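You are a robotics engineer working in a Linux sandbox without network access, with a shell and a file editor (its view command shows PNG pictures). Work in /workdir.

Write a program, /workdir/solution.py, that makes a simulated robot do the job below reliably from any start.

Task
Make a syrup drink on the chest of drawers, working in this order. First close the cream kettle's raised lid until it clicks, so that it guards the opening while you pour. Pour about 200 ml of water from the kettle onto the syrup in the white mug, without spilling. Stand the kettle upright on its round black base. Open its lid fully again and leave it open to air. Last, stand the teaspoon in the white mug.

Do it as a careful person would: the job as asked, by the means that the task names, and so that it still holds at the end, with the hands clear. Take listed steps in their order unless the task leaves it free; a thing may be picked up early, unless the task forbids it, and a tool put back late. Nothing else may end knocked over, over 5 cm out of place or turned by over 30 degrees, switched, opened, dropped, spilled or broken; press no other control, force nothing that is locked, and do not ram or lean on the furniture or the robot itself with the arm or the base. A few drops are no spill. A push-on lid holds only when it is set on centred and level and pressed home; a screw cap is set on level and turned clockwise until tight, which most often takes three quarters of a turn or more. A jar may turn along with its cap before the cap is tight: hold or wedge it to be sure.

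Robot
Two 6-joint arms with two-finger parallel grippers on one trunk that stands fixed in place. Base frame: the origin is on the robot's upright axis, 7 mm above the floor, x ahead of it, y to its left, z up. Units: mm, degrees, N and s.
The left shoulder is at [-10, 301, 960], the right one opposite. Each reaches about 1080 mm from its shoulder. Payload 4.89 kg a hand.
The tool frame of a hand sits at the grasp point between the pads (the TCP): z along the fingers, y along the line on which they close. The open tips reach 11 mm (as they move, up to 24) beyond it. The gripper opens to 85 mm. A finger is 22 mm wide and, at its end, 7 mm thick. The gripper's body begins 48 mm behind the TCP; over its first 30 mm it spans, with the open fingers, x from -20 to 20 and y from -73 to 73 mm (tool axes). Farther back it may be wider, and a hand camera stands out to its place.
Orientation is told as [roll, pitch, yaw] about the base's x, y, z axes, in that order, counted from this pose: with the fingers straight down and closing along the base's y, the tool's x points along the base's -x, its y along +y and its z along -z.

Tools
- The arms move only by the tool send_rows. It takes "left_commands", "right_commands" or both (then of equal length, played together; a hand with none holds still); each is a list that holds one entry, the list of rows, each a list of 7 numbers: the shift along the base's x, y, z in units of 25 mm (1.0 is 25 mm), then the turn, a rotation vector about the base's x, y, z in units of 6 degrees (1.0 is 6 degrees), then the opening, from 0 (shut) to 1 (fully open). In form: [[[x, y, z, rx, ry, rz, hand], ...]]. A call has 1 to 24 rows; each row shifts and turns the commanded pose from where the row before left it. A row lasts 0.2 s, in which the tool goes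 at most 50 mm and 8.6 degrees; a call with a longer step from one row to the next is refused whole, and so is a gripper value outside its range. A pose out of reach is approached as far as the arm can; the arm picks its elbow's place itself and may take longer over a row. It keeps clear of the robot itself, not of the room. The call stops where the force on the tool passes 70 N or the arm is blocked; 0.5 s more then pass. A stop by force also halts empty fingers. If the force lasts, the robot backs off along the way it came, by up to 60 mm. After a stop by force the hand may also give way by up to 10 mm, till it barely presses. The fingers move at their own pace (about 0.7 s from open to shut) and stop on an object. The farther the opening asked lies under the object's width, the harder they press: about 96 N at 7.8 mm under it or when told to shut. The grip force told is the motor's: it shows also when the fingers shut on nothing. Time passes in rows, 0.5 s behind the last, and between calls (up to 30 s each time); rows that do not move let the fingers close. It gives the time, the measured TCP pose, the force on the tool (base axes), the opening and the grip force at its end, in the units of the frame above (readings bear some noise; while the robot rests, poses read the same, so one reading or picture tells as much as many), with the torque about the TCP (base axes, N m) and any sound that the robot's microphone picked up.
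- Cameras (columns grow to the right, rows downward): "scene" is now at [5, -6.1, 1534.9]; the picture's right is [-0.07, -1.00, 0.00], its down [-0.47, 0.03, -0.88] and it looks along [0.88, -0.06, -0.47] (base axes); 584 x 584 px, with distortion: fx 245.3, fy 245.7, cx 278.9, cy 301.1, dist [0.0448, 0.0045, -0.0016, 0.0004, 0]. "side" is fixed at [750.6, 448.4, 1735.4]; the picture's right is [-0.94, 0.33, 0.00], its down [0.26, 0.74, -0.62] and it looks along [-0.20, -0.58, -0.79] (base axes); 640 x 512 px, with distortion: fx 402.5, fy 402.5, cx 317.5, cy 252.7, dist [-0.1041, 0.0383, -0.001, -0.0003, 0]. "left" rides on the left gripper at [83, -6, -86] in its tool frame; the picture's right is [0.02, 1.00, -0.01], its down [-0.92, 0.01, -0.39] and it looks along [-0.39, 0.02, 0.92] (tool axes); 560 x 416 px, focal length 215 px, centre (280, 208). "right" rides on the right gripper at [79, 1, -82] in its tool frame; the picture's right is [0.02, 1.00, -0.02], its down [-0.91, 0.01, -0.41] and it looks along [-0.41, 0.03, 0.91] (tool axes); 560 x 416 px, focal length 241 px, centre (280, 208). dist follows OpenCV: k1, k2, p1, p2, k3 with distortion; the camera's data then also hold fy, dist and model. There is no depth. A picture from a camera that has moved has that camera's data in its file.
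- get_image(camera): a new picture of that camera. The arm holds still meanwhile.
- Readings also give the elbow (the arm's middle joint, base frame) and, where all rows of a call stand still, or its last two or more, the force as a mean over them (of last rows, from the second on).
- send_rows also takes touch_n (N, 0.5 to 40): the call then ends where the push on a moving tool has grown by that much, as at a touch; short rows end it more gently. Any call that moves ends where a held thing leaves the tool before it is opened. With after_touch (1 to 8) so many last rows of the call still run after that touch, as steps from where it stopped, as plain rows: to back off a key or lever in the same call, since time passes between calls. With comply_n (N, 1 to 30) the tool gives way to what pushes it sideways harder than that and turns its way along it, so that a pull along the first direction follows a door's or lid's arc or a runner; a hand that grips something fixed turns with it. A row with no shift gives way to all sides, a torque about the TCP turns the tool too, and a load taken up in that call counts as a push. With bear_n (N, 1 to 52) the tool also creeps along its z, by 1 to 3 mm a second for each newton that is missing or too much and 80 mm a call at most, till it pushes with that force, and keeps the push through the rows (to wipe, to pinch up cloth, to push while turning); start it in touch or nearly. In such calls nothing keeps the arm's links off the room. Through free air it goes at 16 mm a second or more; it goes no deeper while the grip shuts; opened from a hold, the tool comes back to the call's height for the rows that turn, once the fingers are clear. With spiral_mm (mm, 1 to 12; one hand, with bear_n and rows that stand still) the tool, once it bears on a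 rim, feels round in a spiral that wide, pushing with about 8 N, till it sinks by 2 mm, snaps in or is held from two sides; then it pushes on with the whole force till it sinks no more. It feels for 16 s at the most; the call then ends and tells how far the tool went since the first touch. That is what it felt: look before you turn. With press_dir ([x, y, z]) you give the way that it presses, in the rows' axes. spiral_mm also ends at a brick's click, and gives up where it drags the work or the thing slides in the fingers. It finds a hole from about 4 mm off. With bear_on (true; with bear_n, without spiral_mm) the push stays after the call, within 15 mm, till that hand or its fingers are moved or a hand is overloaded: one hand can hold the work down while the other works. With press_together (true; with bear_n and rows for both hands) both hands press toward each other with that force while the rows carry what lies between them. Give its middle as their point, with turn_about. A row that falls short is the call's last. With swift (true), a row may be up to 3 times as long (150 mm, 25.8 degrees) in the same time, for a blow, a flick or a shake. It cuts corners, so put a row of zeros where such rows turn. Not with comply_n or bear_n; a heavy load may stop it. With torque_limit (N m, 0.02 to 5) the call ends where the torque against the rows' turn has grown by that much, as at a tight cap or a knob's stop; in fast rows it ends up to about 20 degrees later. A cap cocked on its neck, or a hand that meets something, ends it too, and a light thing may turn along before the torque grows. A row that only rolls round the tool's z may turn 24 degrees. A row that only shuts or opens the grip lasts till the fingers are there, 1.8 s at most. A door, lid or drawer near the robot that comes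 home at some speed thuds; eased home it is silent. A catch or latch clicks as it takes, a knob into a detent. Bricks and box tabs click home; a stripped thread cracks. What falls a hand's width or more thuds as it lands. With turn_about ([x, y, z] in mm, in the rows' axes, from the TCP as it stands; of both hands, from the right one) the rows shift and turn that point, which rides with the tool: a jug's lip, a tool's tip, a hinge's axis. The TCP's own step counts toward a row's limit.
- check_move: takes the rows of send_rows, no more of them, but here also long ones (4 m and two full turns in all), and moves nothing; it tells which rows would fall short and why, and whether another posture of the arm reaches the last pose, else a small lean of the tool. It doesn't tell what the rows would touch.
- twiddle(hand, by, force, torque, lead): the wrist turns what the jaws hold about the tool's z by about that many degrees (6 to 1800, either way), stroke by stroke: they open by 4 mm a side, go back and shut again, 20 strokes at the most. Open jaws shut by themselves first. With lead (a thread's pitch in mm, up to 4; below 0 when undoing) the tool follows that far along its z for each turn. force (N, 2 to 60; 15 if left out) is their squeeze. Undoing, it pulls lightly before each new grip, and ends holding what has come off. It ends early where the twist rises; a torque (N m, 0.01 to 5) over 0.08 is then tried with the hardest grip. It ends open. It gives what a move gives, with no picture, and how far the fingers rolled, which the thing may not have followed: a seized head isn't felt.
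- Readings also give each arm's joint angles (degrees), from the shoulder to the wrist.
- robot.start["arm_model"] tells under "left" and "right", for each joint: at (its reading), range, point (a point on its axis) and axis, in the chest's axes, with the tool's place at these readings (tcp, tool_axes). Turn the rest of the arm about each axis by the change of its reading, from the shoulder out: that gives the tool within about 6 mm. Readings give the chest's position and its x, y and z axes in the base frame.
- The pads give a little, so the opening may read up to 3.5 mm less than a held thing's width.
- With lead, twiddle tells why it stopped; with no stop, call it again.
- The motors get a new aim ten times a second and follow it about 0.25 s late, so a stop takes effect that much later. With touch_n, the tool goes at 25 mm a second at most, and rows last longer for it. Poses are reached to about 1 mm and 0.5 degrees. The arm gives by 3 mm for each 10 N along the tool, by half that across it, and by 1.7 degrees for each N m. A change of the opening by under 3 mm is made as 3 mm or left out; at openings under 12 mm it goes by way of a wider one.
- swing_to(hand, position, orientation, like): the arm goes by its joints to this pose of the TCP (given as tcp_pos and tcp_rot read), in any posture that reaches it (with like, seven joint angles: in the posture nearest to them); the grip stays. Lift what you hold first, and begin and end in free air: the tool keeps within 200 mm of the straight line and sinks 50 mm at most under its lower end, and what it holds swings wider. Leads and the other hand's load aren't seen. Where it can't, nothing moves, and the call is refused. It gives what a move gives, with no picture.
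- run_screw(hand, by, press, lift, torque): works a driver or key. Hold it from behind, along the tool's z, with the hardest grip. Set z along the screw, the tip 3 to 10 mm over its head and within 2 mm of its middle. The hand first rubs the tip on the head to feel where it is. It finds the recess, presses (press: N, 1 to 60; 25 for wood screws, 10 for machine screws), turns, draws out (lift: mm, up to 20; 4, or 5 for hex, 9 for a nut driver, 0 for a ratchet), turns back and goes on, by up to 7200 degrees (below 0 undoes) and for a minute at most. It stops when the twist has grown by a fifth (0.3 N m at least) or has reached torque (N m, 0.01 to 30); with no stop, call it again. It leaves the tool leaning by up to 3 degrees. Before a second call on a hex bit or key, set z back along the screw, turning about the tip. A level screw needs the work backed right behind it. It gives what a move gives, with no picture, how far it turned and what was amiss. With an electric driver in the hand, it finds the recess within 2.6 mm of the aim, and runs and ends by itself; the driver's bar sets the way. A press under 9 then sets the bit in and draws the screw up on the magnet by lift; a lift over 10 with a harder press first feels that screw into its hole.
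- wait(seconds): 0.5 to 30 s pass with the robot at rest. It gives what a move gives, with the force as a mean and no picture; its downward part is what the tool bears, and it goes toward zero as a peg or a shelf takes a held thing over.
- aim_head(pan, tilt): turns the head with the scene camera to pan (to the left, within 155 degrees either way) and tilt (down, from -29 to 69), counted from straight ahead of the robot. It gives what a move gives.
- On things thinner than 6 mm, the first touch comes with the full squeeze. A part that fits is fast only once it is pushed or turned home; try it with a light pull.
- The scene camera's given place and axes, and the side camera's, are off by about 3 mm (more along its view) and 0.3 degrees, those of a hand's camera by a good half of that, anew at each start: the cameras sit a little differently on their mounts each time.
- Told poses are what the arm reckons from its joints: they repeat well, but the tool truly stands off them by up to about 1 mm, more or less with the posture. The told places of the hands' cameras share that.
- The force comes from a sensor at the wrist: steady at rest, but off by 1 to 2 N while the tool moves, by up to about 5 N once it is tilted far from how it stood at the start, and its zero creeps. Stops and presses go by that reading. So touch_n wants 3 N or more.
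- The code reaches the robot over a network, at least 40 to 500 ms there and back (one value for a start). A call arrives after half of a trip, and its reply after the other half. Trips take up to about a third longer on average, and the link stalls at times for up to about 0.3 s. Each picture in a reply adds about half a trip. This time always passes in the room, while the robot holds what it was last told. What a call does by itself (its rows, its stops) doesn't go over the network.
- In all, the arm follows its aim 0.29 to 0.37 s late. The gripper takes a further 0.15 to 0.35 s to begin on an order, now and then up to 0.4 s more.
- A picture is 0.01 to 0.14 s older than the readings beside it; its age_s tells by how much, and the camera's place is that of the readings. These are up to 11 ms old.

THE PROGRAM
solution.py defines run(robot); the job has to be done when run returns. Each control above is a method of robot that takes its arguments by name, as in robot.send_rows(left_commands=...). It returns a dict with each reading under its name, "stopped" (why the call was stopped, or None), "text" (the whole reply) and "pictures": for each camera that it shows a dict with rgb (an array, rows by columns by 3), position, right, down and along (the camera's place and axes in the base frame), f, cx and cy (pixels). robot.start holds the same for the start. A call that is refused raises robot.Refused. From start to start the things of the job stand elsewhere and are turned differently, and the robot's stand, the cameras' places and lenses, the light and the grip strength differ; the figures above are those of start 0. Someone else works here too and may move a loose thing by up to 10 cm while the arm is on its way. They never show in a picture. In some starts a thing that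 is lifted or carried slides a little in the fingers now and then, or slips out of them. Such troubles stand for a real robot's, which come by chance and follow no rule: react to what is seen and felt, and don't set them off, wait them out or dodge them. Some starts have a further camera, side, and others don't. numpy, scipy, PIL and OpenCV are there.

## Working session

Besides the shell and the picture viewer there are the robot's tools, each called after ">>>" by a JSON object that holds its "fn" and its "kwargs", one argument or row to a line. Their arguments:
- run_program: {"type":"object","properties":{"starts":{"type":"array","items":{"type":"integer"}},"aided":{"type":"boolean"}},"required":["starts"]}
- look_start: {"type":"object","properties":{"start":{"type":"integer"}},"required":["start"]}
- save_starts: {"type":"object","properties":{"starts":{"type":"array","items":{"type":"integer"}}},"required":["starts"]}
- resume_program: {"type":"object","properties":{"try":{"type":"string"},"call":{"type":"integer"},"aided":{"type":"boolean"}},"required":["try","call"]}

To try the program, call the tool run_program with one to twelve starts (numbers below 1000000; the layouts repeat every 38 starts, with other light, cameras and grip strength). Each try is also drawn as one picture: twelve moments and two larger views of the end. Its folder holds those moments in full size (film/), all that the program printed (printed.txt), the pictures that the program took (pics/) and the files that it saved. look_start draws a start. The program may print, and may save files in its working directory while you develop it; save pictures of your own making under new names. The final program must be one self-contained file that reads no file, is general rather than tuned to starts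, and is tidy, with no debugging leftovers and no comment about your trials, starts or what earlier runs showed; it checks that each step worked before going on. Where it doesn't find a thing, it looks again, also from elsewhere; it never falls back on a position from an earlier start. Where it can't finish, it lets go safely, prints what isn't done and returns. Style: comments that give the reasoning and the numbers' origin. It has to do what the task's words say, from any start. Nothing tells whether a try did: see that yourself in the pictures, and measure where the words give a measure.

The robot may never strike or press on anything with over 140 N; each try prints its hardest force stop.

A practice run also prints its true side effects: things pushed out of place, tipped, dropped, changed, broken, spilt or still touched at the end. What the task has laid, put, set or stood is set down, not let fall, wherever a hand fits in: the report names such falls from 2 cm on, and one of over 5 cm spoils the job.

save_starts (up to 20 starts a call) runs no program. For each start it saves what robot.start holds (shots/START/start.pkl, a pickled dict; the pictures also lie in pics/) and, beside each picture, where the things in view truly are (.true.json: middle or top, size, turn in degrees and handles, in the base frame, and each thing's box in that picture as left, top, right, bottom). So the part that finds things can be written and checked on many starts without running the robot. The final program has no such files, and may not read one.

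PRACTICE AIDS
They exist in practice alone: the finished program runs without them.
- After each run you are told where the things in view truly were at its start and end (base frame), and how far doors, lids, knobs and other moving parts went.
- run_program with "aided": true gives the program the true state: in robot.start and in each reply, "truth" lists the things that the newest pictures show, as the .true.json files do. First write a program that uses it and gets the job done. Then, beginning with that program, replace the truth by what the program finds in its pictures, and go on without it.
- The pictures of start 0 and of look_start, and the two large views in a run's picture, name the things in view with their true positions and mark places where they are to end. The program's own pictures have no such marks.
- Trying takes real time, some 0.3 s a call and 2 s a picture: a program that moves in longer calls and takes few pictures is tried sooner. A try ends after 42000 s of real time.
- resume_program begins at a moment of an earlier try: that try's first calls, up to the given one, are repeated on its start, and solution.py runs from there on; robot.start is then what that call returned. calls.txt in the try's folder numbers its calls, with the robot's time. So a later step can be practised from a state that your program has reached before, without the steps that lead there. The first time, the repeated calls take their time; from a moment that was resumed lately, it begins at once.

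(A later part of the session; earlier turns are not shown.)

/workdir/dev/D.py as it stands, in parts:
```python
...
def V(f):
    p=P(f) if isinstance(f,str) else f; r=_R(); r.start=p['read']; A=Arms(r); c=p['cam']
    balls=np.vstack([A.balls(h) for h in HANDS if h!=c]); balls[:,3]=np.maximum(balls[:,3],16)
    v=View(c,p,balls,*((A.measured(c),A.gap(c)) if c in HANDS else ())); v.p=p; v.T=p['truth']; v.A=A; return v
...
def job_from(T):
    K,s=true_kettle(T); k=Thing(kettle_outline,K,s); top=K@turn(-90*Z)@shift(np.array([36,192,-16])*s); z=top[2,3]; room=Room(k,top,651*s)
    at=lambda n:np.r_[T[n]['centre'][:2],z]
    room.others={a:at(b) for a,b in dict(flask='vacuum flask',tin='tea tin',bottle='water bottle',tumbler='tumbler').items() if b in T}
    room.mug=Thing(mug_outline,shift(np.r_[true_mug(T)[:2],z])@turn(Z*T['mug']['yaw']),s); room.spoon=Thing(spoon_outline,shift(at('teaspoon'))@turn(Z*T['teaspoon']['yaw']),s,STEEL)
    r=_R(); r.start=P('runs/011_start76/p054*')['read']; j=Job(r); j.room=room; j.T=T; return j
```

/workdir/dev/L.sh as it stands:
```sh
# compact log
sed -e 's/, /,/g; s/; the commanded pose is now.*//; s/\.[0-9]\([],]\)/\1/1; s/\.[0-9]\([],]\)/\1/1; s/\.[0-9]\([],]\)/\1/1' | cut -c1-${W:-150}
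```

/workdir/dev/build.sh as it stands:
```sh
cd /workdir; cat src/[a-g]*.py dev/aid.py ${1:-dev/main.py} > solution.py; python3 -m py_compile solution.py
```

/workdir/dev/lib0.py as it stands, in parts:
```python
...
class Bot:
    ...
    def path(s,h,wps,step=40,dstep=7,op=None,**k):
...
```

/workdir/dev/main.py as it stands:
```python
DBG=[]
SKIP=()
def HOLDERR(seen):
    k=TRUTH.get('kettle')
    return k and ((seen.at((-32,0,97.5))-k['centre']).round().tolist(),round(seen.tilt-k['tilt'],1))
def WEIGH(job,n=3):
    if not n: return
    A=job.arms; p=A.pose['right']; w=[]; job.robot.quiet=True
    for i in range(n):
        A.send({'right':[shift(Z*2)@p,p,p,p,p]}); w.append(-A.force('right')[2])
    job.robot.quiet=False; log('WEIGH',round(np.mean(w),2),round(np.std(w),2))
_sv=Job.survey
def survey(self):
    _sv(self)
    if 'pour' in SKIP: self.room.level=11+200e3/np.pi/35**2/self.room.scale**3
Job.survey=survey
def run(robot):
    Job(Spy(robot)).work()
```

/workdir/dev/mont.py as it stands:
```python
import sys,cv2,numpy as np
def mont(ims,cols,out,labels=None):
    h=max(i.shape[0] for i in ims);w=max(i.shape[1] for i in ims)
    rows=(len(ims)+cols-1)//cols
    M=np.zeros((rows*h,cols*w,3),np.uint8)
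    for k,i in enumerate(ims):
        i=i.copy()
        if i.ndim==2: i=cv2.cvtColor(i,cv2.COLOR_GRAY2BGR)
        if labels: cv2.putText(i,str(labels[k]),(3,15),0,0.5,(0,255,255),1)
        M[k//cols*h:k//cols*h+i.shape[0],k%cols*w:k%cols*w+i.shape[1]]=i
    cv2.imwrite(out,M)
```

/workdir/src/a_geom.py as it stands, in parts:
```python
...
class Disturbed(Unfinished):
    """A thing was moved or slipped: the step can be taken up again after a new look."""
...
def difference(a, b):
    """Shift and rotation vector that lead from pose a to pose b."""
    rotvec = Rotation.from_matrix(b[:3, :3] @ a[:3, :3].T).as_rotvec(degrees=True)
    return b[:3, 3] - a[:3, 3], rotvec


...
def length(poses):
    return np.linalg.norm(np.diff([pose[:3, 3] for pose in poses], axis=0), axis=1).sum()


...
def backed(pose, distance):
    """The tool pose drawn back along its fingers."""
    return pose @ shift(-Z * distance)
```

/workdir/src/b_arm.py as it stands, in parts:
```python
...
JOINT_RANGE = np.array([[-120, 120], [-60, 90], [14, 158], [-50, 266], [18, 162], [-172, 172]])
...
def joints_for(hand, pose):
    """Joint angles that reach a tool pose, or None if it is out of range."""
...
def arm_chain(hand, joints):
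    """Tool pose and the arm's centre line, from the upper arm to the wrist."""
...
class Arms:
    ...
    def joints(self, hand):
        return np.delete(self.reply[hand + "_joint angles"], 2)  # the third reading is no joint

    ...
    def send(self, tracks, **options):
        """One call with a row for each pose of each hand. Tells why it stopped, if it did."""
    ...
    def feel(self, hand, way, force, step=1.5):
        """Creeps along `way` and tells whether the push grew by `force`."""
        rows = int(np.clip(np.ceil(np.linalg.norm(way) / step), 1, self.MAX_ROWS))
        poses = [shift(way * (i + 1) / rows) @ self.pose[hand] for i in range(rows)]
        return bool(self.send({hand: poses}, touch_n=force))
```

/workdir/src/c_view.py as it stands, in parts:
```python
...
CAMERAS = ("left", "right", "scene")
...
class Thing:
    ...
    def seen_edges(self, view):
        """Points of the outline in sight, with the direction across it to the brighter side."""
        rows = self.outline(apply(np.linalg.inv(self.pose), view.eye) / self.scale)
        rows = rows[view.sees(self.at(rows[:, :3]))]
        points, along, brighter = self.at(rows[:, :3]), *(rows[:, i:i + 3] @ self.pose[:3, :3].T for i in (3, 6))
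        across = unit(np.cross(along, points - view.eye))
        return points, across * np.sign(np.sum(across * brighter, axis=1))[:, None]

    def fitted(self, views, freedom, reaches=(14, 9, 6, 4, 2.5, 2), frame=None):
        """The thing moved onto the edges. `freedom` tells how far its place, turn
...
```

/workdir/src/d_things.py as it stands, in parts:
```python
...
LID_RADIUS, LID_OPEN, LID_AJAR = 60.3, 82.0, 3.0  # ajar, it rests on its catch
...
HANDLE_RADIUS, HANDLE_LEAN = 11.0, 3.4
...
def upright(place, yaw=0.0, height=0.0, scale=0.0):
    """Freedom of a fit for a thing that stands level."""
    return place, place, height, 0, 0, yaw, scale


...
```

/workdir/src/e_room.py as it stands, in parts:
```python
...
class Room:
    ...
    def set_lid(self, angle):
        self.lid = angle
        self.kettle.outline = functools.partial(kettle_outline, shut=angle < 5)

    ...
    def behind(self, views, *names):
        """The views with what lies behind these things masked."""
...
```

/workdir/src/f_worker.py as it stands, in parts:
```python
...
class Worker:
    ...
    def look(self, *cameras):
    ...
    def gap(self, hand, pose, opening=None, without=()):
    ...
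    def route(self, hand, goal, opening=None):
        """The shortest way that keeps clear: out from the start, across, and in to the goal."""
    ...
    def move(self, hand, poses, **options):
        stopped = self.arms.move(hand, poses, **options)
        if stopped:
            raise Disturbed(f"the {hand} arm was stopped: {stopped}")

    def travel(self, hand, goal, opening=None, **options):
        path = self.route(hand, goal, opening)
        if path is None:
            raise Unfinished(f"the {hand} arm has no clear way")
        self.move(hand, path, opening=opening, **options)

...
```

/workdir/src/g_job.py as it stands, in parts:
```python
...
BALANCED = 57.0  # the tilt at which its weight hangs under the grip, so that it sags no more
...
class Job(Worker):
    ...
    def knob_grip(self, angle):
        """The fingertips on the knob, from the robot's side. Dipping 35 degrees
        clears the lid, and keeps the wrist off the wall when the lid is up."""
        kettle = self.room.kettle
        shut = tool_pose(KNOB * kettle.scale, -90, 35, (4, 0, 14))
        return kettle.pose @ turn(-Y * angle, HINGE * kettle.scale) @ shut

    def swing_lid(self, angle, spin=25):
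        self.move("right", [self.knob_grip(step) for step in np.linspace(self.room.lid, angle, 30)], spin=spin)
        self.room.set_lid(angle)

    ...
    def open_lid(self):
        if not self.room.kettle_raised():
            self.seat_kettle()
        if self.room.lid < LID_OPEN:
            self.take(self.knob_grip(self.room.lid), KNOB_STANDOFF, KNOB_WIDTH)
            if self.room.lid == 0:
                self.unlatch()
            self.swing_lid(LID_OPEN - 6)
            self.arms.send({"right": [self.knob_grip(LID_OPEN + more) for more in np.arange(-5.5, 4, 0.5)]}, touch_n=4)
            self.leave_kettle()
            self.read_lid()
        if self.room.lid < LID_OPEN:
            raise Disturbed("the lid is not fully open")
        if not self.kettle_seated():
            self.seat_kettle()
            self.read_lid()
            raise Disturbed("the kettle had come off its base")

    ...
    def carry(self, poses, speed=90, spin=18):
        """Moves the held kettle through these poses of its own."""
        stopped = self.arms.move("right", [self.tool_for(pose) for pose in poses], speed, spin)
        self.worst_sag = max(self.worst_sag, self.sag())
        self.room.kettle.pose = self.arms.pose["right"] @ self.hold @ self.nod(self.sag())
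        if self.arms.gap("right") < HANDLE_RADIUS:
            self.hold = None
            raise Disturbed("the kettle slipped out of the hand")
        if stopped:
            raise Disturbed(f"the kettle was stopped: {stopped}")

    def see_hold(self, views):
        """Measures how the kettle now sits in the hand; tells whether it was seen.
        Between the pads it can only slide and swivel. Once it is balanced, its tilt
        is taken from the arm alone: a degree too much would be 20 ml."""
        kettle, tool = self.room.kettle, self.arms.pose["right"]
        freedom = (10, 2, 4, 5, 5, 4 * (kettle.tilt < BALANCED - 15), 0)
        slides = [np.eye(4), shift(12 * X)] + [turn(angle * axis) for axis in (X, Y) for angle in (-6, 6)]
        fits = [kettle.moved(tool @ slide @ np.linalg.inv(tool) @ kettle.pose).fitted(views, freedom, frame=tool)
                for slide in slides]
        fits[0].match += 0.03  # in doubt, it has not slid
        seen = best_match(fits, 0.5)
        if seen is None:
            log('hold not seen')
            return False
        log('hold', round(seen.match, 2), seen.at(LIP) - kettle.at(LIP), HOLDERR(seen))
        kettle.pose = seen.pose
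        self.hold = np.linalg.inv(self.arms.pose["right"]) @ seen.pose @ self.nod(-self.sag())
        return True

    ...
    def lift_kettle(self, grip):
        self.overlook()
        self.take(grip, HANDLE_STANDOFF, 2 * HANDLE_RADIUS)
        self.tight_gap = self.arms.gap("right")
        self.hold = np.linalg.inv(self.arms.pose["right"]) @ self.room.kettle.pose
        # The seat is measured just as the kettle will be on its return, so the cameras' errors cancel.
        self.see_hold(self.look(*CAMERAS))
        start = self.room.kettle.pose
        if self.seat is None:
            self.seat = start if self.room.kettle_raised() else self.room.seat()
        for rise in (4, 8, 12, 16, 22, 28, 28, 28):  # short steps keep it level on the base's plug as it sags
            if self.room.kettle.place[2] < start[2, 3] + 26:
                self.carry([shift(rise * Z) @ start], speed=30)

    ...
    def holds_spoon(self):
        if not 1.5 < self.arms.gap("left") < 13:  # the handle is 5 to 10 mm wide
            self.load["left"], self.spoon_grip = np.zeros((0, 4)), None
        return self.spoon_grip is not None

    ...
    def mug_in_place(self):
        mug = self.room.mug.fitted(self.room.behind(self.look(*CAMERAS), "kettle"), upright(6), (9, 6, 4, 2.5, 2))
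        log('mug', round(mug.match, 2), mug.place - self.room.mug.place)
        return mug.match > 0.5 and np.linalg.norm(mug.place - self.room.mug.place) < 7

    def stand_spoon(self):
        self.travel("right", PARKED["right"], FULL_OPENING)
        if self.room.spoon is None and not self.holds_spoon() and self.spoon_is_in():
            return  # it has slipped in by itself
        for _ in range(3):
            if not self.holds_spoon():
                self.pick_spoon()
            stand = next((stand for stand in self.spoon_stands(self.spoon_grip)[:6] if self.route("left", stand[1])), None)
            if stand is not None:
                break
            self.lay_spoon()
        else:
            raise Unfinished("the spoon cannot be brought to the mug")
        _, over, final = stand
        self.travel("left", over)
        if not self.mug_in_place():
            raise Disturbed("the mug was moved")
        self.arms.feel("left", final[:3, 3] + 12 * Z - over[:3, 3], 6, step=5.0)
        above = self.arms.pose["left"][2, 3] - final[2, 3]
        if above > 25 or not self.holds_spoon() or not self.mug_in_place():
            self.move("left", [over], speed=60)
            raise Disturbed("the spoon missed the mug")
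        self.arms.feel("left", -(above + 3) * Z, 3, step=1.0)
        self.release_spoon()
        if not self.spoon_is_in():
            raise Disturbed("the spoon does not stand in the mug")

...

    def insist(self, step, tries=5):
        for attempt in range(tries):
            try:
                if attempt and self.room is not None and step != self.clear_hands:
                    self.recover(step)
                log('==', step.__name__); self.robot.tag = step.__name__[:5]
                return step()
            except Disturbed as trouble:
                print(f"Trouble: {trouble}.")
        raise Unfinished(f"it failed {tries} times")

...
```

```bash
cd /workdir && for d in runs/016*; do echo "$(basename $d) $(grep -E '^(seat|freed|lid|handle)' $d/log.txt | cut -c1-44 | head -8 | tr '\n' '|')"; done; echo; echo 167; awk '/== open_lid/{c++} c==1' runs/016_start167/log.txt | sh dev/L.sh | grep -A7 freed;  echo 168; awk '/== open_lid/{c++} c==1' runs/016_start168/log.txt | sh dev/L.sh | grep -A7 freed; echo 161; grep -B5 -A1 "held thing" runs/016_start161/log.txt runs/016_start170/log.txt -h | W=110 sh dev/L.sh
```

```text
016_start157 lid 82.5 0.79|handle 84.5 (-90, 12)|seat 0.88 [ 2.6 -0.8 -1.3] 0.4|freed -1.7|lid 82.5 0.78|seat 0.91 [ 0.8  3.9 -1.3] 0.4|
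016_start158 lid 82.5 0.92|handle 91.50000000000001 (-90, 12)|seat 0.85 [-0.6  0.5  6.3] 0.7|lid 0.0 -0.01|seat 0.87 [0.6 0.8 5.8] 0.7|lid 0.0 -0.01|seat 0.87 [0.  0.2 5.6] 0.7|lid 0.0 -0.01|
016_start161 lid 83.0 0.95|handle 94.5 (-90, 12)|seat 0.85 [ 0.4 -0.2 -1.8] 0.8|freed -1.3|lid 82.5 0.84|seat 0.92 [-1.6  1.3 -1.2] 0.6|
016_start162 lid 82.5 0.8|handle 93.0 (-90, 12)|seat 0.86 [ 1.1 -0.6 -0.8] 0.5|freed -2.4|lid 82.5 0.78|seat 0.93 [-2.7  3.5 -1.8] 0.5|
016_start164 lid 83.0 0.83|handle 92.5 (-90, 12)|seat 0.88 [ 0.4 -1.2 -1.4] 0.6|freed -1.0000000000000004|lid 82.5 0.81|seat 0.89 [-1.3  1.4 -1.5] 0.5|
016_start166 lid 82.5 0.87|handle 92.5 (-90, 12)|seat 0.88 [ 1.5 -0.5 -1.7] 0.5|freed -1.3|lid 82.5 0.83|seat 0.91 [-1.5  4.5 -1.4] 0.6|
016_start167 lid 82.5 0.66|handle 88.5 (-90, 12)|seat 0.86 [ 0.6 -0.8 -1.1] 0.6|freed 1.2|lid 77.0 0.77|lid 76.5 0.74|lid 76.5 0.72|lid 76.5 0.72|
016_start168 lid 83.0 0.87|handle 91.0 (-90, 12)|seat 0.84 [ 0.2 -0.6 -1.7] 1.0|freed 0.5|lid 77.0 0.81|lid 77.0 0.81|lid 76.0 0.81|lid 76.0 0.85|
016_start169 lid 82.5 0.67|handle 90.0 (-90, 12)|seat 0.85 [ 0.1  0.1 -1.8] 0.8|freed -2.6|lid 82.0 0.64|seat 0.9 [-0.5  3.5 -1. ] 0.5|
016_start170 lid 82.5 0.95|handle 95.5 (-90, 12)|seat 0.89 [ 1.3 -0.5 -0.7] 0.3|freed -2.0999999999999996|lid 82.0 0.96|seat 0.92 [-2.7  6.4 -1.1] 0.4|
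016_start172 lid 83.0 0.79|handle 45.5 (-70, 8)|seat 0.87 [-0.5 -0.5 -0.7] 0.5|freed 1.2|lid 83.0 0.83|seat 0.92 [-0.7  2.9 -2.4] 0.6|
016_start210 lid 82.0 0.65|handle 70.5 (-80, 6)|seat 0.89 [-0.5 -1.2 -1.2] 0.5|

167
freed 1.2
  #155 240.0 l [675,45,1199] F [-0.2,0.2,0.5] g 85.2 0
  #157 244.6 r [750,-325,1094] F [-7.3,-4.1,-1.1] g 22.9 84
  #158 245.9 r [750,-325,1094] F [-5.8,-2.3,-3.4] g 22.9 85 stopped in row 1 (right hand): the force on the tool changed by as much as was asked; the 
  #159 247.7 r [750,-325,1094] F [-4.53,-1.84,0.41] g 47.7 0
  #160 249.4 r [710,-351,1101] F [-4.7,-1.9,0.5] g 47.7 0
  #161 251.5 r [710,-360,1096] F [-4.7,-2.0,0.4] g 50.5 0
lid 77.0 0.77
168
freed 0.5
  #173 253.6 l [672,158,1175] F [0.4,-0.7,-0.2] g 85.3 0
  #175 257.7 r [763,-207,1065] F [0.1,3.4,-3.4] g 22.5 81
  #176 258.7 r [762,-207,1065] F [-2.0,1.1,-2.5] g 22.5 81 stopped in row 1 (right hand): the force on the tool changed by as much as was asked; the 
  #177 261.4 r [762,-207,1065] F [-0.35,2.55,-0.02] g 46.8 0
  #178 263.1 r [724,-235,1072] F [-0.2,2.6,-0.7] g 46.8 0
  #179 264.6 r [724,-244,1067] F [0.0,2.6,-0.4] g 50.0 0
lid 77.0 0.81
161
spoon 0.84 [-0.6 -0.7  0] [ 0.  -0.   0]
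  #196 224.8 l [781,292,844] F [-0.5,-0.2,0.3] g 24.0 0
  #197 228.0 l [781,291,836] F [-1.1,-0.1,1.5] g 24.0 0 stopped in row 13 (left hand): the force on the tool c
  #198 228.9 l [781,291,836] F [-0.8,-0.2,0.8] g 24.0 0
  #199 230.7 l [781,291,836] F [-0.28,-0.12,0.77] g 7.9 97
  #200 232.4 l [778,286,870] F [-0.2,-0.2,0.1] g 0.0 62 stopped in row 4 (left hand): the held thing left the 
== stand_spoon
--
spoon 0.86 [-0.3 -0.5 -0. ] [0.  0.  0]
  #215 256.8 l [782,275,843] F [-0.8,-0.1,0.4] g 24.0 1
  #216 259.4 l [781,275,835] F [-0.8,-0.1,0.9] g 24.0 0 stopped in row 11 (left hand): the force on the tool c
  #217 260.3 l [781,275,835] F [-0.9,-0.4,0.3] g 24.0 0
  #218 262.2 l [781,275,836] F [-0.72,0.08,0.32] g 7.9 97
  #219 263.7 l [778,269,871] F [-0.6,0.0,0.2] g 0.0 70 stopped in row 4 (left hand): the held thing left the t
== stand_spoon
--
spoon 0.86 [-0.1 -0.4  0] [ 0. -0. -0.]
  #178 218.5 l [761,329,838] F [-0.5,-0.7,0.0] g 24.1 0
  #179 221.4 l [761,329,829] F [-0.3,-0.1,-0.3] g 24.1 0 stopped in row 11 (left hand): the force on the tool 
  #180 222.3 l [761,329,829] F [-0.5,0.1,-0.2] g 24.1 0
  #181 224.0 l [761,329,830] F [-0.38,-0.39,0.23] g 8.2 41
  #182 225.4 l [750,331,862] F [0.0,-1.1,-0.5] g 0.0 33 stopped in row 4 (left hand): the held thing left the 
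== stand_spoon
```

```bash
cd /workdir && echo 164; awk '/== stand_spoon/{c++} c==1||c==2' runs/016_start164/log.txt | W=110 sh dev/L.sh | head -34; echo 210; tail -22 runs/016_start210/log.txt | W=110 sh dev/L.sh
```

```text
164
== stand_spoon
  #173 226.6 r [400,-379,1279] F [0.1,0.2,0.0] g 84.8 0
  #174 228.5 l [652,290,1188] F [-0.6,-0.8,-0.3] g 85.2 0
  #176 230.9 l [661,100,1188] F [-1.0,-0.2,-0.4] g 84.8 0
grip [-41.9   0.   25] [-0.17,0,-0.98] -1 30
  #178 237.3 l [789,269,903] F [-1.2,-0.3,0.4] g 34.4 0
  #179 238.4 l [789,269,903] F [-1.09,-0.31,0.38] g 34.4 0
spoon 0.84 [0.7 0.  0] [ 0.  -0.   1]
  #181 240.4 l [793,261,854] F [0.0,-0.5,0.2] g 34.4 0
spoon 0.82 [ 0.3 -0.8  0. ] [ 0.  0. -0.]
  #183 242.4 l [795,253,821] F [-0.8,0.4,0.1] g 24.4 0
  #184 245.4 l [795,254,814] F [-0.4,0.2,1.9] g 24.4 0 stopped in row 12 (left hand): the force on the tool ch
  #185 246.5 l [795,254,814] F [0.0,0.5,0.7] g 24.4 0
  #186 248.3 l [795,254,814] F [0.05,0.24,0.76] g 8.4 91
  #187 250.0 l [794,257,849] F [-0.9,-0.8,0.2] g 8.4 90
  #188 255.0 l [826,113,984] F [0.8,0.2,-1.2] g 8.4 91
  #189 258.9 l [775,45,1007] F [2.0,-0.1,-1.0] g 8.4 91
mug 0.84 [-0.2 -1.2 -0. ]
  #193 264.4 l [762,37,918] F [1.4,0.8,-1.4] g 8.4 90
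mug 0.42 [-1.6 -3.8  0. ]
  #197 267.6 l [776,46,1008] F [1.5,-0.3,-1.7] g 8.4 91
  #198 272.1 l [652,289,1190] F [-0.5,-0.6,-0.4] g 8.4 90
  #200 274.6 l [660,99,1189] F [-0.6,-0.3,-0.1] g 8.4 91
== stand_spoon
  #202 276.9 r [400,-379,1279] F [0.84,0.5,-0.7] g 84.8 0
  #203 281.4 l [775,45,1008] F [1.2,-0.5,-0.5] g 8.4 91
mug 0.83 [ 0.4 -0.9  0. ]
  #207 286.9 l [762,37,919] F [2.2,-0.2,-1.3] g 8.4 90
mug 0.44 [-1.9 -4.1  0. ]
  #211 290.2 l [775,46,1009] F [1.0,0.4,-1.7] g 8.4 91
  #212 294.6 l [652,289,1190] F [-0.4,-0.5,-0.1] g 8.4 91
  #214 297.0 l [660,99,1191] F [-0.3,0.5,0.3] g 8.4 90
210
  #124 156.7 r [682,-52,1048] F [-0.1,2.2,-13.0] g 22.3 83
  #125 161.3 r [702,-329,986] F [0.0,1.7,-14.0] g 22.8 82
level 0.6 63.7 0.86 0.54
poured 207
WEIGH 13.93 0.07
== seat_kettle
  #130 168.3 r [702,-328,985] F [-0.03,0.5,-13.87] g 22.8 83
  #131 171.9 l [644,93,1206] F [-0.2,0.5,-0.2] g 85.2 0
hold 0.91 [ 11.1  -1.9 -11] ([-1,-1,3.0],0.1)
base 0.6808510638297872 [ 0.   0.5 -0. ]
  #135 174.6 r [702,-327,984] F [0.5,0.1,-14.0] g 22.8 83
hold 0.92 [-1.3 -0.8 -0. ] ([-1,-0,3],0.5)
  #139 177.2 r [703,-326,978] F [-0.1,0.3,-14.1] g 22.8 82
  #140 180.5 r [703,-326,970] F [1.0,0.0,-10.4] g 22.8 82 stopped in row 13 (right hand): the force on the too
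  #141 182.4 r [703,-327,968] F [-1.0,0.1,-8.2] g 22.8 82 stopped in row 6 (right hand): the force on the tool
  #142 184.0 r [703,-327,968] F [0.5,1.0,-9.8] g 22.8 82 stopped in row 4 (right hand): the force on the tool 
  #143 186.1 r [703,-327,968] F [0.06,-0.09,-4.46] g 46.8 0
  #144 188.2 r [620,-344,967] F [-0.3,-0.3,-2.5] g 46.8 0
seat 0.89 [-0.5 -1.2 -1] 0.5
== open_lid
== clear_hands
  #148 192.8 l [419,380,1279] F [0.0,-0.1,0.2] g 85.2 0
```

```bash
cd /workdir && for d in runs/016*; do echo "$(basename $d | cut -c10-) $(grep -E '^hold' $d/log.txt | sed -e 's/^hold //; s/\[ *\([-0-9.]*\) *\([-0-9.]*\) *\([-0-9.]*\) *\] (/(/; s/\.0,/,/g; s/\.0\]/]/; s/ //g; s/-0,/0,/g' | sed -n '1,3p;8p;11p;14,15p' | tr '\n' ' ')"; done; python3 - <<'E'
exec(open('/workdir/dev/D.py').read())
for d in sorted(glob.glob('runs/01[46]*')):
  fs=sorted(glob.glob(d+'/p*scene_stand.pkl'))[:2]; out=[]
  for f in fs:
    n=int(os.path.basename(f)[1:4]); vs=[V(f'{d}/p{n-i:03d}*') for i in (2,1,0)]; j=job_from(vs[-1].T); vs=j.room.behind(vs,'kettle')
    out.append(' '.join(f"{j.room.mug.fitted([v],upright(6),(9,6,4,2.5,2)).match:.2f}/{len(j.room.mug.seen_edges(v)[0])}" for v in vs))
  if out: print(d[-3:],' | '.join(out))
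E
```

```text
157 0.91([1,-1,3],0.4) 0.92([1,-1,2],0.4) 0.92([0,1,2],-0.2) 0.72([1,1,1],-0.4) 0.75([0,1,2],-1.1) 0.9([1,-1,2],-0.4) 0.92([1,-1,3],-0.0) 
158 0.88([0,-2,-7],1.2) 0.91([1,-1,2],-0.8) 0.81([1,-4,-3],-1.0) 0.75([0,2,2],-0.1) 0.76([0,2,1],-0.7) 0.92([1,0,2],0.3) 0.91([2,-1,2],0.0) 
161 0.87([1,0,1],0.9) 0.86([0,1,2],-0.3) 0.89([-2,1,1],-0.3) 0.81([0,1,0],-1.1) 0.78([0,1,-0],-1.4) 0.86([-1,0,1],-0.5) 0.87([0,0,2],1.1) 
162 0.9([-2,-1,2],0.5) 0.92([-1,0,2],-0.4) 0.87([-2,1,2],-0.8) 0.75([-2,0,1],0.1) 0.76([-2,0,1],-0.4) 0.9([-1,0,1],0.5) 
164 0.88([0,-1,1],0.5) 0.88([0,-1,1],0.2) 0.9([-2,0,2],-0.8) 0.82([-1,1,1],-0.1) 0.78([0,1,1],-1.0) 0.88([0,-1,1],0.5) 0.9([0,-1,1],0.9) 
166 0.9([-1,-1,-2],0.7) 0.89([-1,-2,-2],0.6) 0.85([-2,-2,1],0.1) 0.76([0,-2,1],-0.8) 0.77([0,-2,-0],-1.0) 0.78([0,-1,-0],-0.1) 0.81([0,-2,0],-0.7) 
167 0.88([1,-1,3],0.6) 0.88([-1,0,4],0.6) 0.84([-2,3,2],-0.5) 0.72([-2,3,2],-1.0) 0.76([-1,3,1],-0.6) 0.88([-1,-1,3],1.0) 
168 0.87([0,0,1],1.0) 0.87([-1,0,2],-0.3) 0.79([-2,1,2],-0.5) 0.71([0,2,-1],-0.9) 0.72([0,2,-0],-1.0) 0.87([-1,0,2],-0.6) 0.86([-1,0,2],0.3) 
169 0.88([1,0,1],0.9) 0.86([0,0,2],0.5) 0.87([-1,1,2],-0.5) 0.77([-1,1,0],-1.0) 0.8([0,1,-0],-1.4) 0.81([-1,1,0],-0.2) 0.87([-1,0,2],-0.8) 
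170 0.92([1,-1,0],0.4) 0.89([1,-1,1],0.7) 0.87([-1,1,2],-0.3) 0.8([-2,1,1],0.0) 0.83([-1,1,1],-0.6) 0.9([2,-1,1],0.4) 
172 0.88([1,-2,0],0.3) 0.9([0,-2,2],-0.6) 0.76([-2,-6,-3],-0.4) 0.8([0,1,2],0.3) 0.81([1,-1,1],0.0) 0.84([2,-1,1],-0.3) 0.91([1,-3,1],0.3) 
210 0.9([0,-1,2],0.6) 0.9([0,-1,3],-0.9) 0.75([1,0,0],-0.5) 0.87([-1,1,-0],1.0) 0.84([0,1,-0],1.5) 0.91([-1,-1,3],0.1) 0.92([-1,0,3],0.5) 
116 0.72/30 0.80/22 0.82/60 | 0.84/62 0.64/9 0.81/25
121 0.61/18 0.80/19 0.78/33 | 0.55/50 0.74/18 0.69/11
122 0.17/1 0.62/8 0.79/24 | 0.71/12 0.58/7 0.00/0
125 0.00/1 0.82/39 0.81/67 | 0.60/9 0.83/38 0.80/49
127 0.76/40 0.85/35 0.00/0 | 0.69/52 0.67/13 0.38/3
135 0.63/20 0.83/67 0.84/51 | 0.77/47 0.76/37 0.71/12
137 0.17/1 0.90/67 0.00/0 | 0.64/8 0.81/22 0.29/2
139 0.75/25 0.86/67 0.86/59 | 0.47/55 0.86/38 0.79/19
157 0.79/25 0.82/24 0.87/34 | 0.66/55 0.62/7 0.71/12
161 0.64/20 0.76/15 0.67/22 | 0.66/48 0.50/4 0.00/0
162 0.64/24 0.88/54 0.69/11 | 0.59/53 0.86/31 0.00/0
164 0.56/11 0.75/15 0.65/12 | 0.30/44 0.60/10 0.44/4
166 0.17/1 0.86/57 0.53/11 | 0.65/14 0.78/22 0.00/0
169 0.77/21 0.76/16 0.78/19 | 0.69/53 0.44/3 0.00/0
170 0.72/22 0.84/48 0.65/13 | 0.47/48 0.73/18 0.00/0
172 0.17/1 0.86/52 0.88/67 | 0.62/9 0.87/42 0.89/38
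```

```bash
cd /workdir && python3 - <<'E'
p='src/g_job.py'; s=open(p).read()
def rep(a,b):
    global s
    assert s.count(a)==1,(s.count(a),a); s=s.replace(a,b)
rep('''            self.swing_lid(LID_OPEN - 6)
            self.arms.send({"right": [self.knob_grip(LID_OPEN + more) for more in np.arange(-5.5, 4, 0.5)]}, touch_n=4)
''','''            self.swing_lid(LID_OPEN - 6)
            self.swing_lid(LID_OPEN + 2.5, spin=4)  # a stiff hinge feels like the stop, so it is eased 3 mm past it
''')
rep('''    def see_hold(self, views):''','''    def see_hold(self, views, lifted=True):''')
rep('''        freedom = (10, 2, 4, 5, 5, 4 * (kettle.tilt < BALANCED - 15), 0)
''','''        freedom = (10 if lifted else 1, 2, 4, 5, 5, 4 * (kettle.tilt < BALANCED - 15), 0)
''')
rep('''                for slide in slides]
''','''                for slide in (slides if lifted else slides[:1])]
''')
rep('''        self.see_hold(self.look(*CAMERAS))
        start = self.room.kettle.pose
''','''        self.see_hold(self.look(*CAMERAS), lifted=False)
        start = self.room.kettle.pose
''')
rep('''        if self.arms.gap("right") < HANDLE_RADIUS:
''','''        if self.arms.gap("right") < HANDLE_RADIUS or "left the tool" in (stopped or ""):
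''')
a=s.index('''        if not self.mug_in_place():
            raise Disturbed("the mug was moved")
        self.arms.feel'''); b=s.index('''        self.arms.feel("left", -(above + 3) * Z, 3, step=1.0)''')
s=s[:a]+'''        for checked_twice in (False, True):  # low down the hand may hide the mug; then it rises for another look
            if not self.mug_in_place():
                raise Disturbed("the mug was moved")
            self.arms.feel("left", final[:3, 3] + 12 * Z - over[:3, 3], 6, step=5.0)
            above = self.arms.pose["left"][2, 3] - final[2, 3]
            if above < 25 and self.holds_spoon() and (checked_twice or self.mug_in_place()):
                break
            self.move("left", [over], speed=60)
            if checked_twice or not self.holds_spoon():
                raise Disturbed("the spoon missed the mug")
'''+s[b:]
rep("def insist(self, step, tries=5):","def insist(self, step, tries=7):")
open(p,'w').write(s)
p='src/f_worker.py'; s=open(p).read()
rep('''    def travel(self, hand, goal, opening=None, **options):
''','''    def ease_wrist(self, hand):
        """Turns the tool on the spot, if its work has left a joint beyond its range."""
        pose = self.arms.pose[hand]
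        for spare in range(2, 20, 2):
            if joints_for(hand, pose) is None:
                pose, _ = arm_chain(hand, np.clip(self.arms.joints(hand), *(JOINT_RANGE + (spare, -spare)).T))
                pose[:3, 3] = self.arms.pose[hand][:3, 3] - (spare - 2) * X
        if pose is not self.arms.pose[hand]:
            log('ease', *difference(self.arms.pose[hand], pose))
            self.move(hand, [pose], speed=40, spin=10)

    def travel(self, hand, goal, opening=None, **options):
        self.ease_wrist(hand)
''')
open(p,'w').write(s)
exec(open('/workdir/dev/D.py').read())
log=print
v=V(sorted(glob.glob('runs/016_start210/p*right_seat*'))[-1]); print(v.A.joints('right'))
j=job_from(v.T); j.arms=v.A; j.room.set_lid(0)
def mv(hand,poses,**k): j.arms.pose[hand]=poses[-1]
j.move=mv; j.ease_wrist('right'); print(joints_for('right',j.arms.pose['right']))
r=j.route('right',backed(j.knob_grip(0),48),50); print(r and length(r))
E
```

```text
[-20.   44.5 135.9 269.6  57.7  -3.3]
ease [0. 0. 0.] [1.9 5.2 0. ]
[-20.1  40.5 138.  262.   57.6  -3.3]
258.01034043984424
```

```bash
cd /workdir && sed -i 's/^HANDLE_GRIPS = .*/HANDLE_GRIPS = ((-90, 12), (-80, 10), (-70, 10), (-60, 12))/' src/g_job.py && python3 dev/mock.py '[20,3]' 0 2 | cut -c1-110 && sh dev/build.sh
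```

```text
Poured 199 ml.
20 t 203 75 cpu 8 ml 199 yaw 50 lip [10.0, 7.0] [('handle', (-60, 12)), ('watch', 37)]
Poured 199 ml.
3 t 211 79 cpu 12 ml 199 yaw 87 lip [32.0, 7.0] [('handle', (-90, 12)), ('watch', 35)]
```

>>> {"fn": "run_program", "kwargs": {
  "starts": [171,174,176,178,179,180,181,182,183,184,164,167],
  "aided": true
}}

```text
start 171: the program ran to its end; ended at 253 s after 212 calls; force stops 0; side effects: none; picture: runs/017_start171/film.png
truly, at the start (base frame, mm): kettle lid middle [796.0, -147.0, 1100.0], turned to 82.0 degrees (shut 0.0, open 82.0); kettle middle [793.0, -125.0, 939.0], turned -83.0 degrees; mug middle [793.0, 162.0, 871.0], turned 117.0 degrees; kettle base middle [789.0, -93.0, 835.0], turned -83.0 degrees; teaspoon middle [777.0, 308.0, 830.0], turned 6.0 degrees
truly, at the end (base frame, mm): kettle lid middle [798.0, -147.0, 1100.0], turned to 81.9 degrees (shut 0.0, open 82.0); kettle middle [794.0, -125.0, 939.0], turned -82.0 degrees; mug middle [793.0, 162.0, 871.0], turned 117.0 degrees; kettle base middle [789.0, -93.0, 835.0], turned -83.0 degrees; teaspoon middle [806.0, 138.0, 889.0], turned 109.0 degrees
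truly, parts that move: kettle lid turns from 0 (shut) to 82 (open) degrees: 82 at the start, -0 to 82 on the way, 81.9 at the end; kettle switch turns from 0 (shut) to 14 (open) degrees: 0 at the start, 0 to 0 on the way, 0 at the end; top chest drawer slides from 0 (shut) to 349 (open) mm: 0 at the start, 0 to 0 on the way, 0 at the end; second chest drawer slides from 0 (shut) to 349 (open) mm: 0 at the start, 0 to 0 on the way, 0 at the end
Poured 194 ml.
Trouble: the left arm was stopped: stopped in row 3 (left hand): the arm was blocked (forearm on something outside); the commanded pose is now the measured one.

start 174: the program ran to its end; ended at 250 s after 224 calls; force stops 0; side effects: none; picture: runs/017_start174/film.png
truly, at the start (base frame, mm): kettle lid middle [796.0, -228.0, 1089.0], turned to 82.0 degrees (shut 0.0, open 82.0); kettle middle [795.0, -206.0, 927.0], turned -88.0 degrees; mug middle [828.0, 62.0, 860.0], turned -88.0 degrees; kettle base middle [794.0, -174.0, 823.0], turned -88.0 degrees; teaspoon middle [807.0, 358.0, 818.0], turned -56.0 degrees
truly, at the end (base frame, mm): kettle lid middle [794.0, -224.0, 1089.0], turned to 81.9 degrees (shut 0.0, open 82.0); kettle middle [793.0, -202.0, 928.0], turned -87.0 degrees; mug middle [828.0, 62.0, 860.0], turned -88.0 degrees; kettle base middle [793.0, -174.0, 823.0], turned -88.0 degrees; teaspoon middle [841.0, 87.0, 880.0], turned -150.0 degrees
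truly, parts that move: kettle lid turns from 0 (shut) to 82 (open) degrees: 82 at the start, -0 to 82 on the way, 81.9 at the end; kettle switch turns from 0 (shut) to 14 (open) degrees: 0 at the start, 0 to 0 on the way, 0 at the end; top chest drawer slides from 0 (shut) to 350 (open) mm: 0 at the start, 0 to 0 on the way, 0 at the end
Poured 192 ml.

start 176: the program ran to its end; ended at 332 s after 212 calls; force stops 0; side effects: none; picture: runs/017_start176/film.png
truly, at the start (base frame, mm): kettle lid middle [769.0, -315.0, 1099.0], turned to 82.0 degrees (shut 0.0, open 82.0); kettle middle [769.0, -293.0, 937.0], turned -92.0 degrees; mug middle [742.0, -110.0, 869.0], turned -29.0 degrees; kettle base middle [770.0, -260.0, 832.0], turned -92.0 degrees; teaspoon middle [808.0, 206.0, 828.0], turned -48.0 degrees
truly, at the end (base frame, mm): kettle lid middle [774.0, -309.0, 1099.0], turned to 81.9 degrees (shut 0.0, open 82.0); kettle middle [772.0, -287.0, 937.0], turned -86.0 degrees; mug middle [742.0, -110.0, 869.0], turned -29.0 degrees; kettle base middle [770.0, -261.0, 832.0], turned -92.0 degrees; teaspoon middle [722.0, -109.0, 886.0], turned 75.0 degrees
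truly, parts that move: kettle lid turns from 0 (shut) to 82 (open) degrees: 82 at the start, -0 to 82 on the way, 81.9 at the end; kettle switch turns from 0 (shut) to 14 (open) degrees: 0 at the start, 0 to 0 on the way, 0 at the end; top chest drawer slides from 0 (shut) to 350 (open) mm: 0 at the start, 0 to 0 on the way, 0 at the end; second chest drawer slides from 0 (shut) to 350 (open) mm: 0 at the start, 0 to 0 on the way, 0 at the end
Poured 195 ml.

start 178: the program ran to its end; ended at 282 s after 222 calls; force stops 0; side effects: none; picture: runs/017_start178/film.png
truly, at the start (base frame, mm): kettle lid middle [777.0, -306.0, 1107.0], turned to 82.0 degrees (shut 0.0, open 82.0); kettle middle [780.0, -284.0, 944.0], turned -97.0 degrees; mug middle [800.0, -76.0, 875.0], turned -95.0 degrees; kettle base middle [783.0, -252.0, 838.0], turned -97.0 degrees; teaspoon middle [729.0, 270.0, 834.0], turned 90.0 degrees; kettle switch middle [678.0, -296.0, 866.0], turned to 0.0 degrees (shut 0.0, open 14.0)
truly, at the end (base frame, mm): kettle lid middle [774.0, -305.0, 1107.0], turned to 81.9 degrees (shut 0.0, open 82.0); kettle middle [776.0, -282.0, 944.0], turned -96.0 degrees; mug middle [800.0, -76.0, 875.0], turned -95.0 degrees; kettle base middle [783.0, -252.0, 838.0], turned -97.0 degrees; teaspoon middle [811.0, -56.0, 893.0], turned -177.0 degrees
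truly, parts that move: kettle lid turns from 0 (shut) to 82 (open) degrees: 82 at the start, -0 to 82 on the way, 81.9 at the end; kettle switch turns from 0 (shut) to 14 (open) degrees: 0 at the start, 0 to 0 on the way, 0 at the end; top chest drawer slides from 0 (shut) to 353 (open) mm: 0 at the start, 0 to 0 on the way, 0 at the end; second chest drawer slides from 0 (shut) to 353 (open) mm: 0 at the start, 0 to 0 on the way, 0 at the end
Poured 191 ml.
Trouble: the mug was moved.

start 179: the program ran to its end; ended at 314 s after 237 calls; force stops 0; side effects: none; picture: runs/017_start179/film.png
truly, at the start (base frame, mm): kettle lid middle [737.0, -281.0, 1056.0], turned to 82.0 degrees (shut 0.0, open 82.0); kettle middle [736.0, -260.0, 900.0], turned -90.0 degrees; mug middle [735.0, -44.0, 835.0], turned 68.0 degrees; kettle base middle [736.0, -229.0, 799.0], turned -90.0 degrees; teaspoon middle [854.0, 170.0, 795.0], turned -167.0 degrees; kettle switch middle [641.0, -284.0, 825.0], turned to 0.0 degrees (shut 0.0, open 14.0)
truly, at the end (base frame, mm): kettle lid middle [738.0, -279.0, 1056.0], turned to 81.9 degrees (shut 0.0, open 82.0); kettle middle [737.0, -257.0, 900.0], turned -90.0 degrees; mug middle [735.0, -44.0, 835.0], turned 68.0 degrees; kettle base middle [736.0, -229.0, 799.0], turned -90.0 degrees; teaspoon middle [730.0, -68.0, 852.0], turned 105.0 degrees
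truly, parts that move: kettle lid turns from 0 (shut) to 82 (open) degrees: 82 at the start, -0 to 82 on the way, 81.9 at the end; kettle switch turns from 0 (shut) to 14 (open) degrees: 0 at the start, 0 to 0 on the way, 0 at the end; top chest drawer slides from 0 (shut) to 337 (open) mm: 0 at the start, 0 to 0 on the way, 0 at the end; second chest drawer slides from 0 (shut) to 337 (open) mm: 0 at the start, 0 to 0 on the way, 0 at the end
Poured 197 ml.
Trouble: the spoon was moved.

start 180: the program ran to its end; ended at 271 s after 221 calls; force stops 0; side effects: none; picture: runs/017_start180/film.png
truly, at the start (base frame, mm): kettle lid middle [755.0, -201.0, 1090.0], turned to 82.0 degrees (shut 0.0, open 82.0); kettle middle [754.0, -179.0, 929.0], turned -89.0 degrees; mug middle [713.0, 60.0, 861.0], turned -56.0 degrees; kettle base middle [754.0, -147.0, 824.0], turned -89.0 degrees; teaspoon middle [765.0, 376.0, 820.0], turned 94.0 degrees
truly, at the end (base frame, mm): kettle lid middle [754.0, -198.0, 1090.0], turned to 81.9 degrees (shut 0.0, open 82.0); kettle middle [752.0, -176.0, 929.0], turned -88.0 degrees; mug middle [713.0, 60.0, 861.0], turned -56.0 degrees; kettle base middle [754.0, -147.0, 824.0], turned -89.0 degrees; teaspoon middle [712.0, 79.0, 880.0], turned -163.0 degrees
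truly, parts that move: kettle lid turns from 0 (shut) to 82 (open) degrees: 82 at the start, -0 to 82 on the way, 81.9 at the end; kettle switch turns from 0 (shut) to 14 (open) degrees: 0 at the start, 0 to 0 on the way, 0 at the end; top chest drawer slides from 0 (shut) to 350 (open) mm: 0 at the start, 0 to 0 on the way, 0 at the end; second chest drawer slides from 0 (shut) to 350 (open) mm: 0 at the start, 0 to 0 on the way, 0 at the end
Poured 198 ml.
Trouble: the spoon was moved.

start 181: the program ran to its end; ended at 417 s after 282 calls; force stops 0; side effects: none; picture: runs/017_start181/film.png
truly, at the start (base frame, mm): kettle lid middle [726.0, -305.0, 1063.0], turned to 82.0 degrees (shut 0.0, open 82.0); kettle middle [727.0, -283.0, 904.0], turned -95.0 degrees; mug middle [629.0, -50.0, 838.0], turned -173.0 degrees; kettle base middle [730.0, -252.0, 802.0], turned -95.0 degrees; teaspoon middle [774.0, 220.0, 798.0], turned 22.0 degrees
truly, at the end (base frame, mm): kettle lid middle [726.0, -306.0, 1063.0], turned to 81.9 degrees (shut 0.0, open 82.0); kettle middle [727.0, -284.0, 904.0], turned -94.0 degrees; mug middle [629.0, -50.0, 838.0], turned -173.0 degrees; kettle base middle [730.0, -252.0, 802.0], turned -95.0 degrees; teaspoon middle [655.0, -50.0, 855.0], turned 153.0 degrees
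truly, parts that move: kettle lid turns from 0 (shut) to 82 (open) degrees: 82 at the start, -0 to 82 on the way, 81.9 at the end; kettle switch turns from 0 (shut) to 14 (open) degrees: 0 at the start, 0 to 0 on the way, 0 at the end; top chest drawer slides from 0 (shut) to 343 (open) mm: 0 at the start, 0 to 0 on the way, 0 at the end; second chest drawer slides from 0 (shut) to 343 (open) mm: 0 at the start, 0 to 0 on the way, 0 at the end
Poured 193 ml.
Trouble: the kettle had come off its base.

start 182: the program ran to its end; ended at 293 s after 210 calls; force stops 0; side effects: none; picture: runs/017_start182/film.png
truly, at the start (base frame, mm): kettle lid middle [707.0, -293.0, 1076.0], turned to 82.0 degrees (shut 0.0, open 82.0); kettle middle [708.0, -271.0, 918.0], turned -94.0 degrees; mug middle [597.0, -44.0, 851.0], turned -7.0 degrees; kettle base middle [710.0, -240.0, 815.0], turned -94.0 degrees; teaspoon middle [593.0, 244.0, 811.0], turned 90.0 degrees; kettle switch middle [610.0, -289.0, 842.0], turned to 0.0 degrees (shut 0.0, open 14.0)
truly, at the end (base frame, mm): kettle lid middle [706.0, -291.0, 1076.0], turned to 81.9 degrees (shut 0.0, open 82.0); kettle middle [706.0, -269.0, 918.0], turned -92.0 degrees; mug middle [597.0, -44.0, 851.0], turned -7.0 degrees; kettle base middle [710.0, -240.0, 815.0], turned -94.0 degrees; teaspoon middle [586.0, -48.0, 868.0], turned 148.0 degrees
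truly, parts that move: kettle lid turns from 0 (shut) to 82 (open) degrees: 82 at the start, -0 to 82 on the way, 81.9 at the end; kettle switch turns from 0 (shut) to 14 (open) degrees: 0 at the start, 0 to 0 on the way, 0 at the end; top chest drawer slides from 0 (shut) to 343 (open) mm: 0 at the start, 0 to 0 on the way, 0 at the end; second chest drawer slides from 0 (shut) to 343 (open) mm: 0 at the start, 0 to 0 on the way, 0 at the end
Poured 199 ml.

start 183: the program ran to its end; ended at 267 s after 205 calls; force stops 0; side effects: none; picture: runs/017_start183/film.png
truly, at the start (base frame, mm): kettle lid middle [810.0, -168.0, 1066.0], turned to 82.0 degrees (shut 0.0, open 82.0); kettle middle [807.0, -147.0, 908.0], turned -85.0 degrees; mug middle [781.0, 67.0, 842.0], turned -172.0 degrees; kettle base middle [804.0, -115.0, 806.0], turned -85.0 degrees; teaspoon middle [669.0, 341.0, 801.0], turned 23.0 degrees
truly, at the end (base frame, mm): kettle lid middle [809.0, -163.0, 1066.0], turned to 81.9 degrees (shut 0.0, open 82.0); kettle middle [806.0, -142.0, 908.0], turned -84.0 degrees; mug middle [781.0, 67.0, 842.0], turned -172.0 degrees; kettle base middle [804.0, -115.0, 806.0], turned -85.0 degrees; teaspoon middle [807.0, 71.0, 858.0], turned -169.0 degrees
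truly, parts that move: kettle lid turns from 0 (shut) to 82 (open) degrees: 82 at the start, -0 to 82 on the way, 81.9 at the end; kettle switch turns from 0 (shut) to 14 (open) degrees: 0 at the start, 0 to 0 on the way, 0 at the end; top chest drawer slides from 0 (shut) to 343 (open) mm: 0 at the start, 0 to 0 on the way, 0 at the end; second chest drawer slides from 0 (shut) to 343 (open) mm: 0 at the start, 0 to 0 on the way, 0 at the end
Poured 193 ml.

start 184: the program ran to its end; ended at 310 s after 235 calls; force stops 0; side effects: none; picture: runs/017_start184/film.png
truly, at the start (base frame, mm): kettle lid middle [761.0, -252.0, 1061.0], turned to 82.0 degrees (shut 0.0, open 82.0); kettle middle [759.0, -230.0, 905.0], turned -88.0 degrees; mug middle [683.0, 62.0, 840.0], turned 24.0 degrees; kettle base middle [758.0, -199.0, 804.0], turned -88.0 degrees; teaspoon middle [694.0, 284.0, 800.0], turned 29.0 degrees
truly, at the end (base frame, mm): kettle lid middle [760.0, -252.0, 1061.0], turned to 82.0 degrees (shut 0.0, open 82.0); kettle middle [758.0, -231.0, 905.0], turned -86.0 degrees; mug middle [683.0, 62.0, 840.0], turned 24.0 degrees; kettle base middle [758.0, -199.0, 804.0], turned -88.0 degrees; teaspoon middle [671.0, 63.0, 856.0], turned -93.0 degrees
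truly, parts that move: kettle lid turns from 0 (shut) to 82 (open) degrees: 82 at the start, -0 to 82 on the way, 82 at the end; kettle switch turns from 0 (shut) to 14 (open) degrees: 0 at the start, 0 to 0 on the way, 0 at the end; top chest drawer slides from 0 (shut) to 337 (open) mm: 0 at the start, 0 to 0 on the way, 0 at the end; second chest drawer slides from 0 (shut) to 337 (open) mm: 0 at the start, 0 to 0 on the way, 0 at the end
Poured 193 ml.

start 164: the program ran to its end; ended at 285 s after 207 calls; force stops 0; side effects: none; picture: runs/017_start164/film.png
truly, at the start (base frame, mm): kettle lid middle [767.0, -195.0, 1056.0], turned to 82.0 degrees (shut 0.0, open 82.0); kettle middle [766.0, -173.0, 901.0], turned -88.0 degrees; mug middle [779.0, 40.0, 836.0], turned 14.0 degrees; kettle base middle [764.0, -143.0, 800.0], turned -88.0 degrees; teaspoon middle [784.0, 294.0, 796.0], turned 104.0 degrees; kettle switch middle [672.0, -201.0, 826.0], turned to 0.0 degrees (shut 0.0, open 14.0)
truly, at the end (base frame, mm): kettle lid middle [766.0, -192.0, 1056.0], turned to 81.9 degrees (shut 0.0, open 82.0); kettle middle [764.0, -171.0, 901.0], turned -87.0 degrees; mug middle [779.0, 40.0, 836.0], turned 14.0 degrees; kettle base middle [764.0, -143.0, 800.0], turned -88.0 degrees; teaspoon middle [769.0, 42.0, 852.0], turned -146.0 degrees
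truly, parts that move: kettle lid turns from 0 (shut) to 82 (open) degrees: 82 at the start, -0 to 82 on the way, 81.9 at the end; kettle switch turns from 0 (shut) to 14 (open) degrees: 0 at the start, 0 to 0 on the way, 0 at the end; top chest drawer slides from 0 (shut) to 336 (open) mm: 0 at the start, 0 to 0 on the way, 0 at the end; second chest drawer slides from 0 (shut) to 336 (open) mm: 0 at the start, 0 to 0 on the way, 0 at the end
Poured 203 ml.

start 167: the program ran to its end; ended at 344 s after 211 calls; force stops 0; side effects: none; picture: runs/017_start167/film.png
truly, at the start (base frame, mm): kettle lid middle [759.0, -300.0, 1070.0], turned to 82.0 degrees (shut 0.0, open 82.0); kettle middle [759.0, -278.0, 912.0], turned -92.0 degrees; mug middle [737.0, -22.0, 845.0], turned 148.0 degrees; kettle base middle [760.0, -247.0, 809.0], turned -92.0 degrees; teaspoon middle [648.0, 291.0, 805.0], turned 5.0 degrees
truly, at the end (base frame, mm): kettle lid middle [760.0, -295.0, 1070.0], turned to 81.9 degrees (shut 0.0, open 82.0); kettle middle [760.0, -273.0, 912.0], turned -91.0 degrees; mug middle [737.0, -22.0, 845.0], turned 148.0 degrees; kettle base middle [760.0, -247.0, 809.0], turned -92.0 degrees; teaspoon middle [760.0, -29.0, 862.0], turned -164.0 degrees
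truly, parts that move: kettle lid turns from 0 (shut) to 82 (open) degrees: 82 at the start, -0 to 82 on the way, 81.9 at the end; kettle switch turns from 0 (shut) to 14 (open) degrees: 0 at the start, 0 to 0 on the way, 0 at the end; top chest drawer slides from 0 (shut) to 343 (open) mm: 0 at the start, 0 to 0 on the way, 0 at the end; second chest drawer slides from 0 (shut) to 343 (open) mm: 0 at the start, 0 to 0 on the way, 0 at the end
Poured 195 ml.
```

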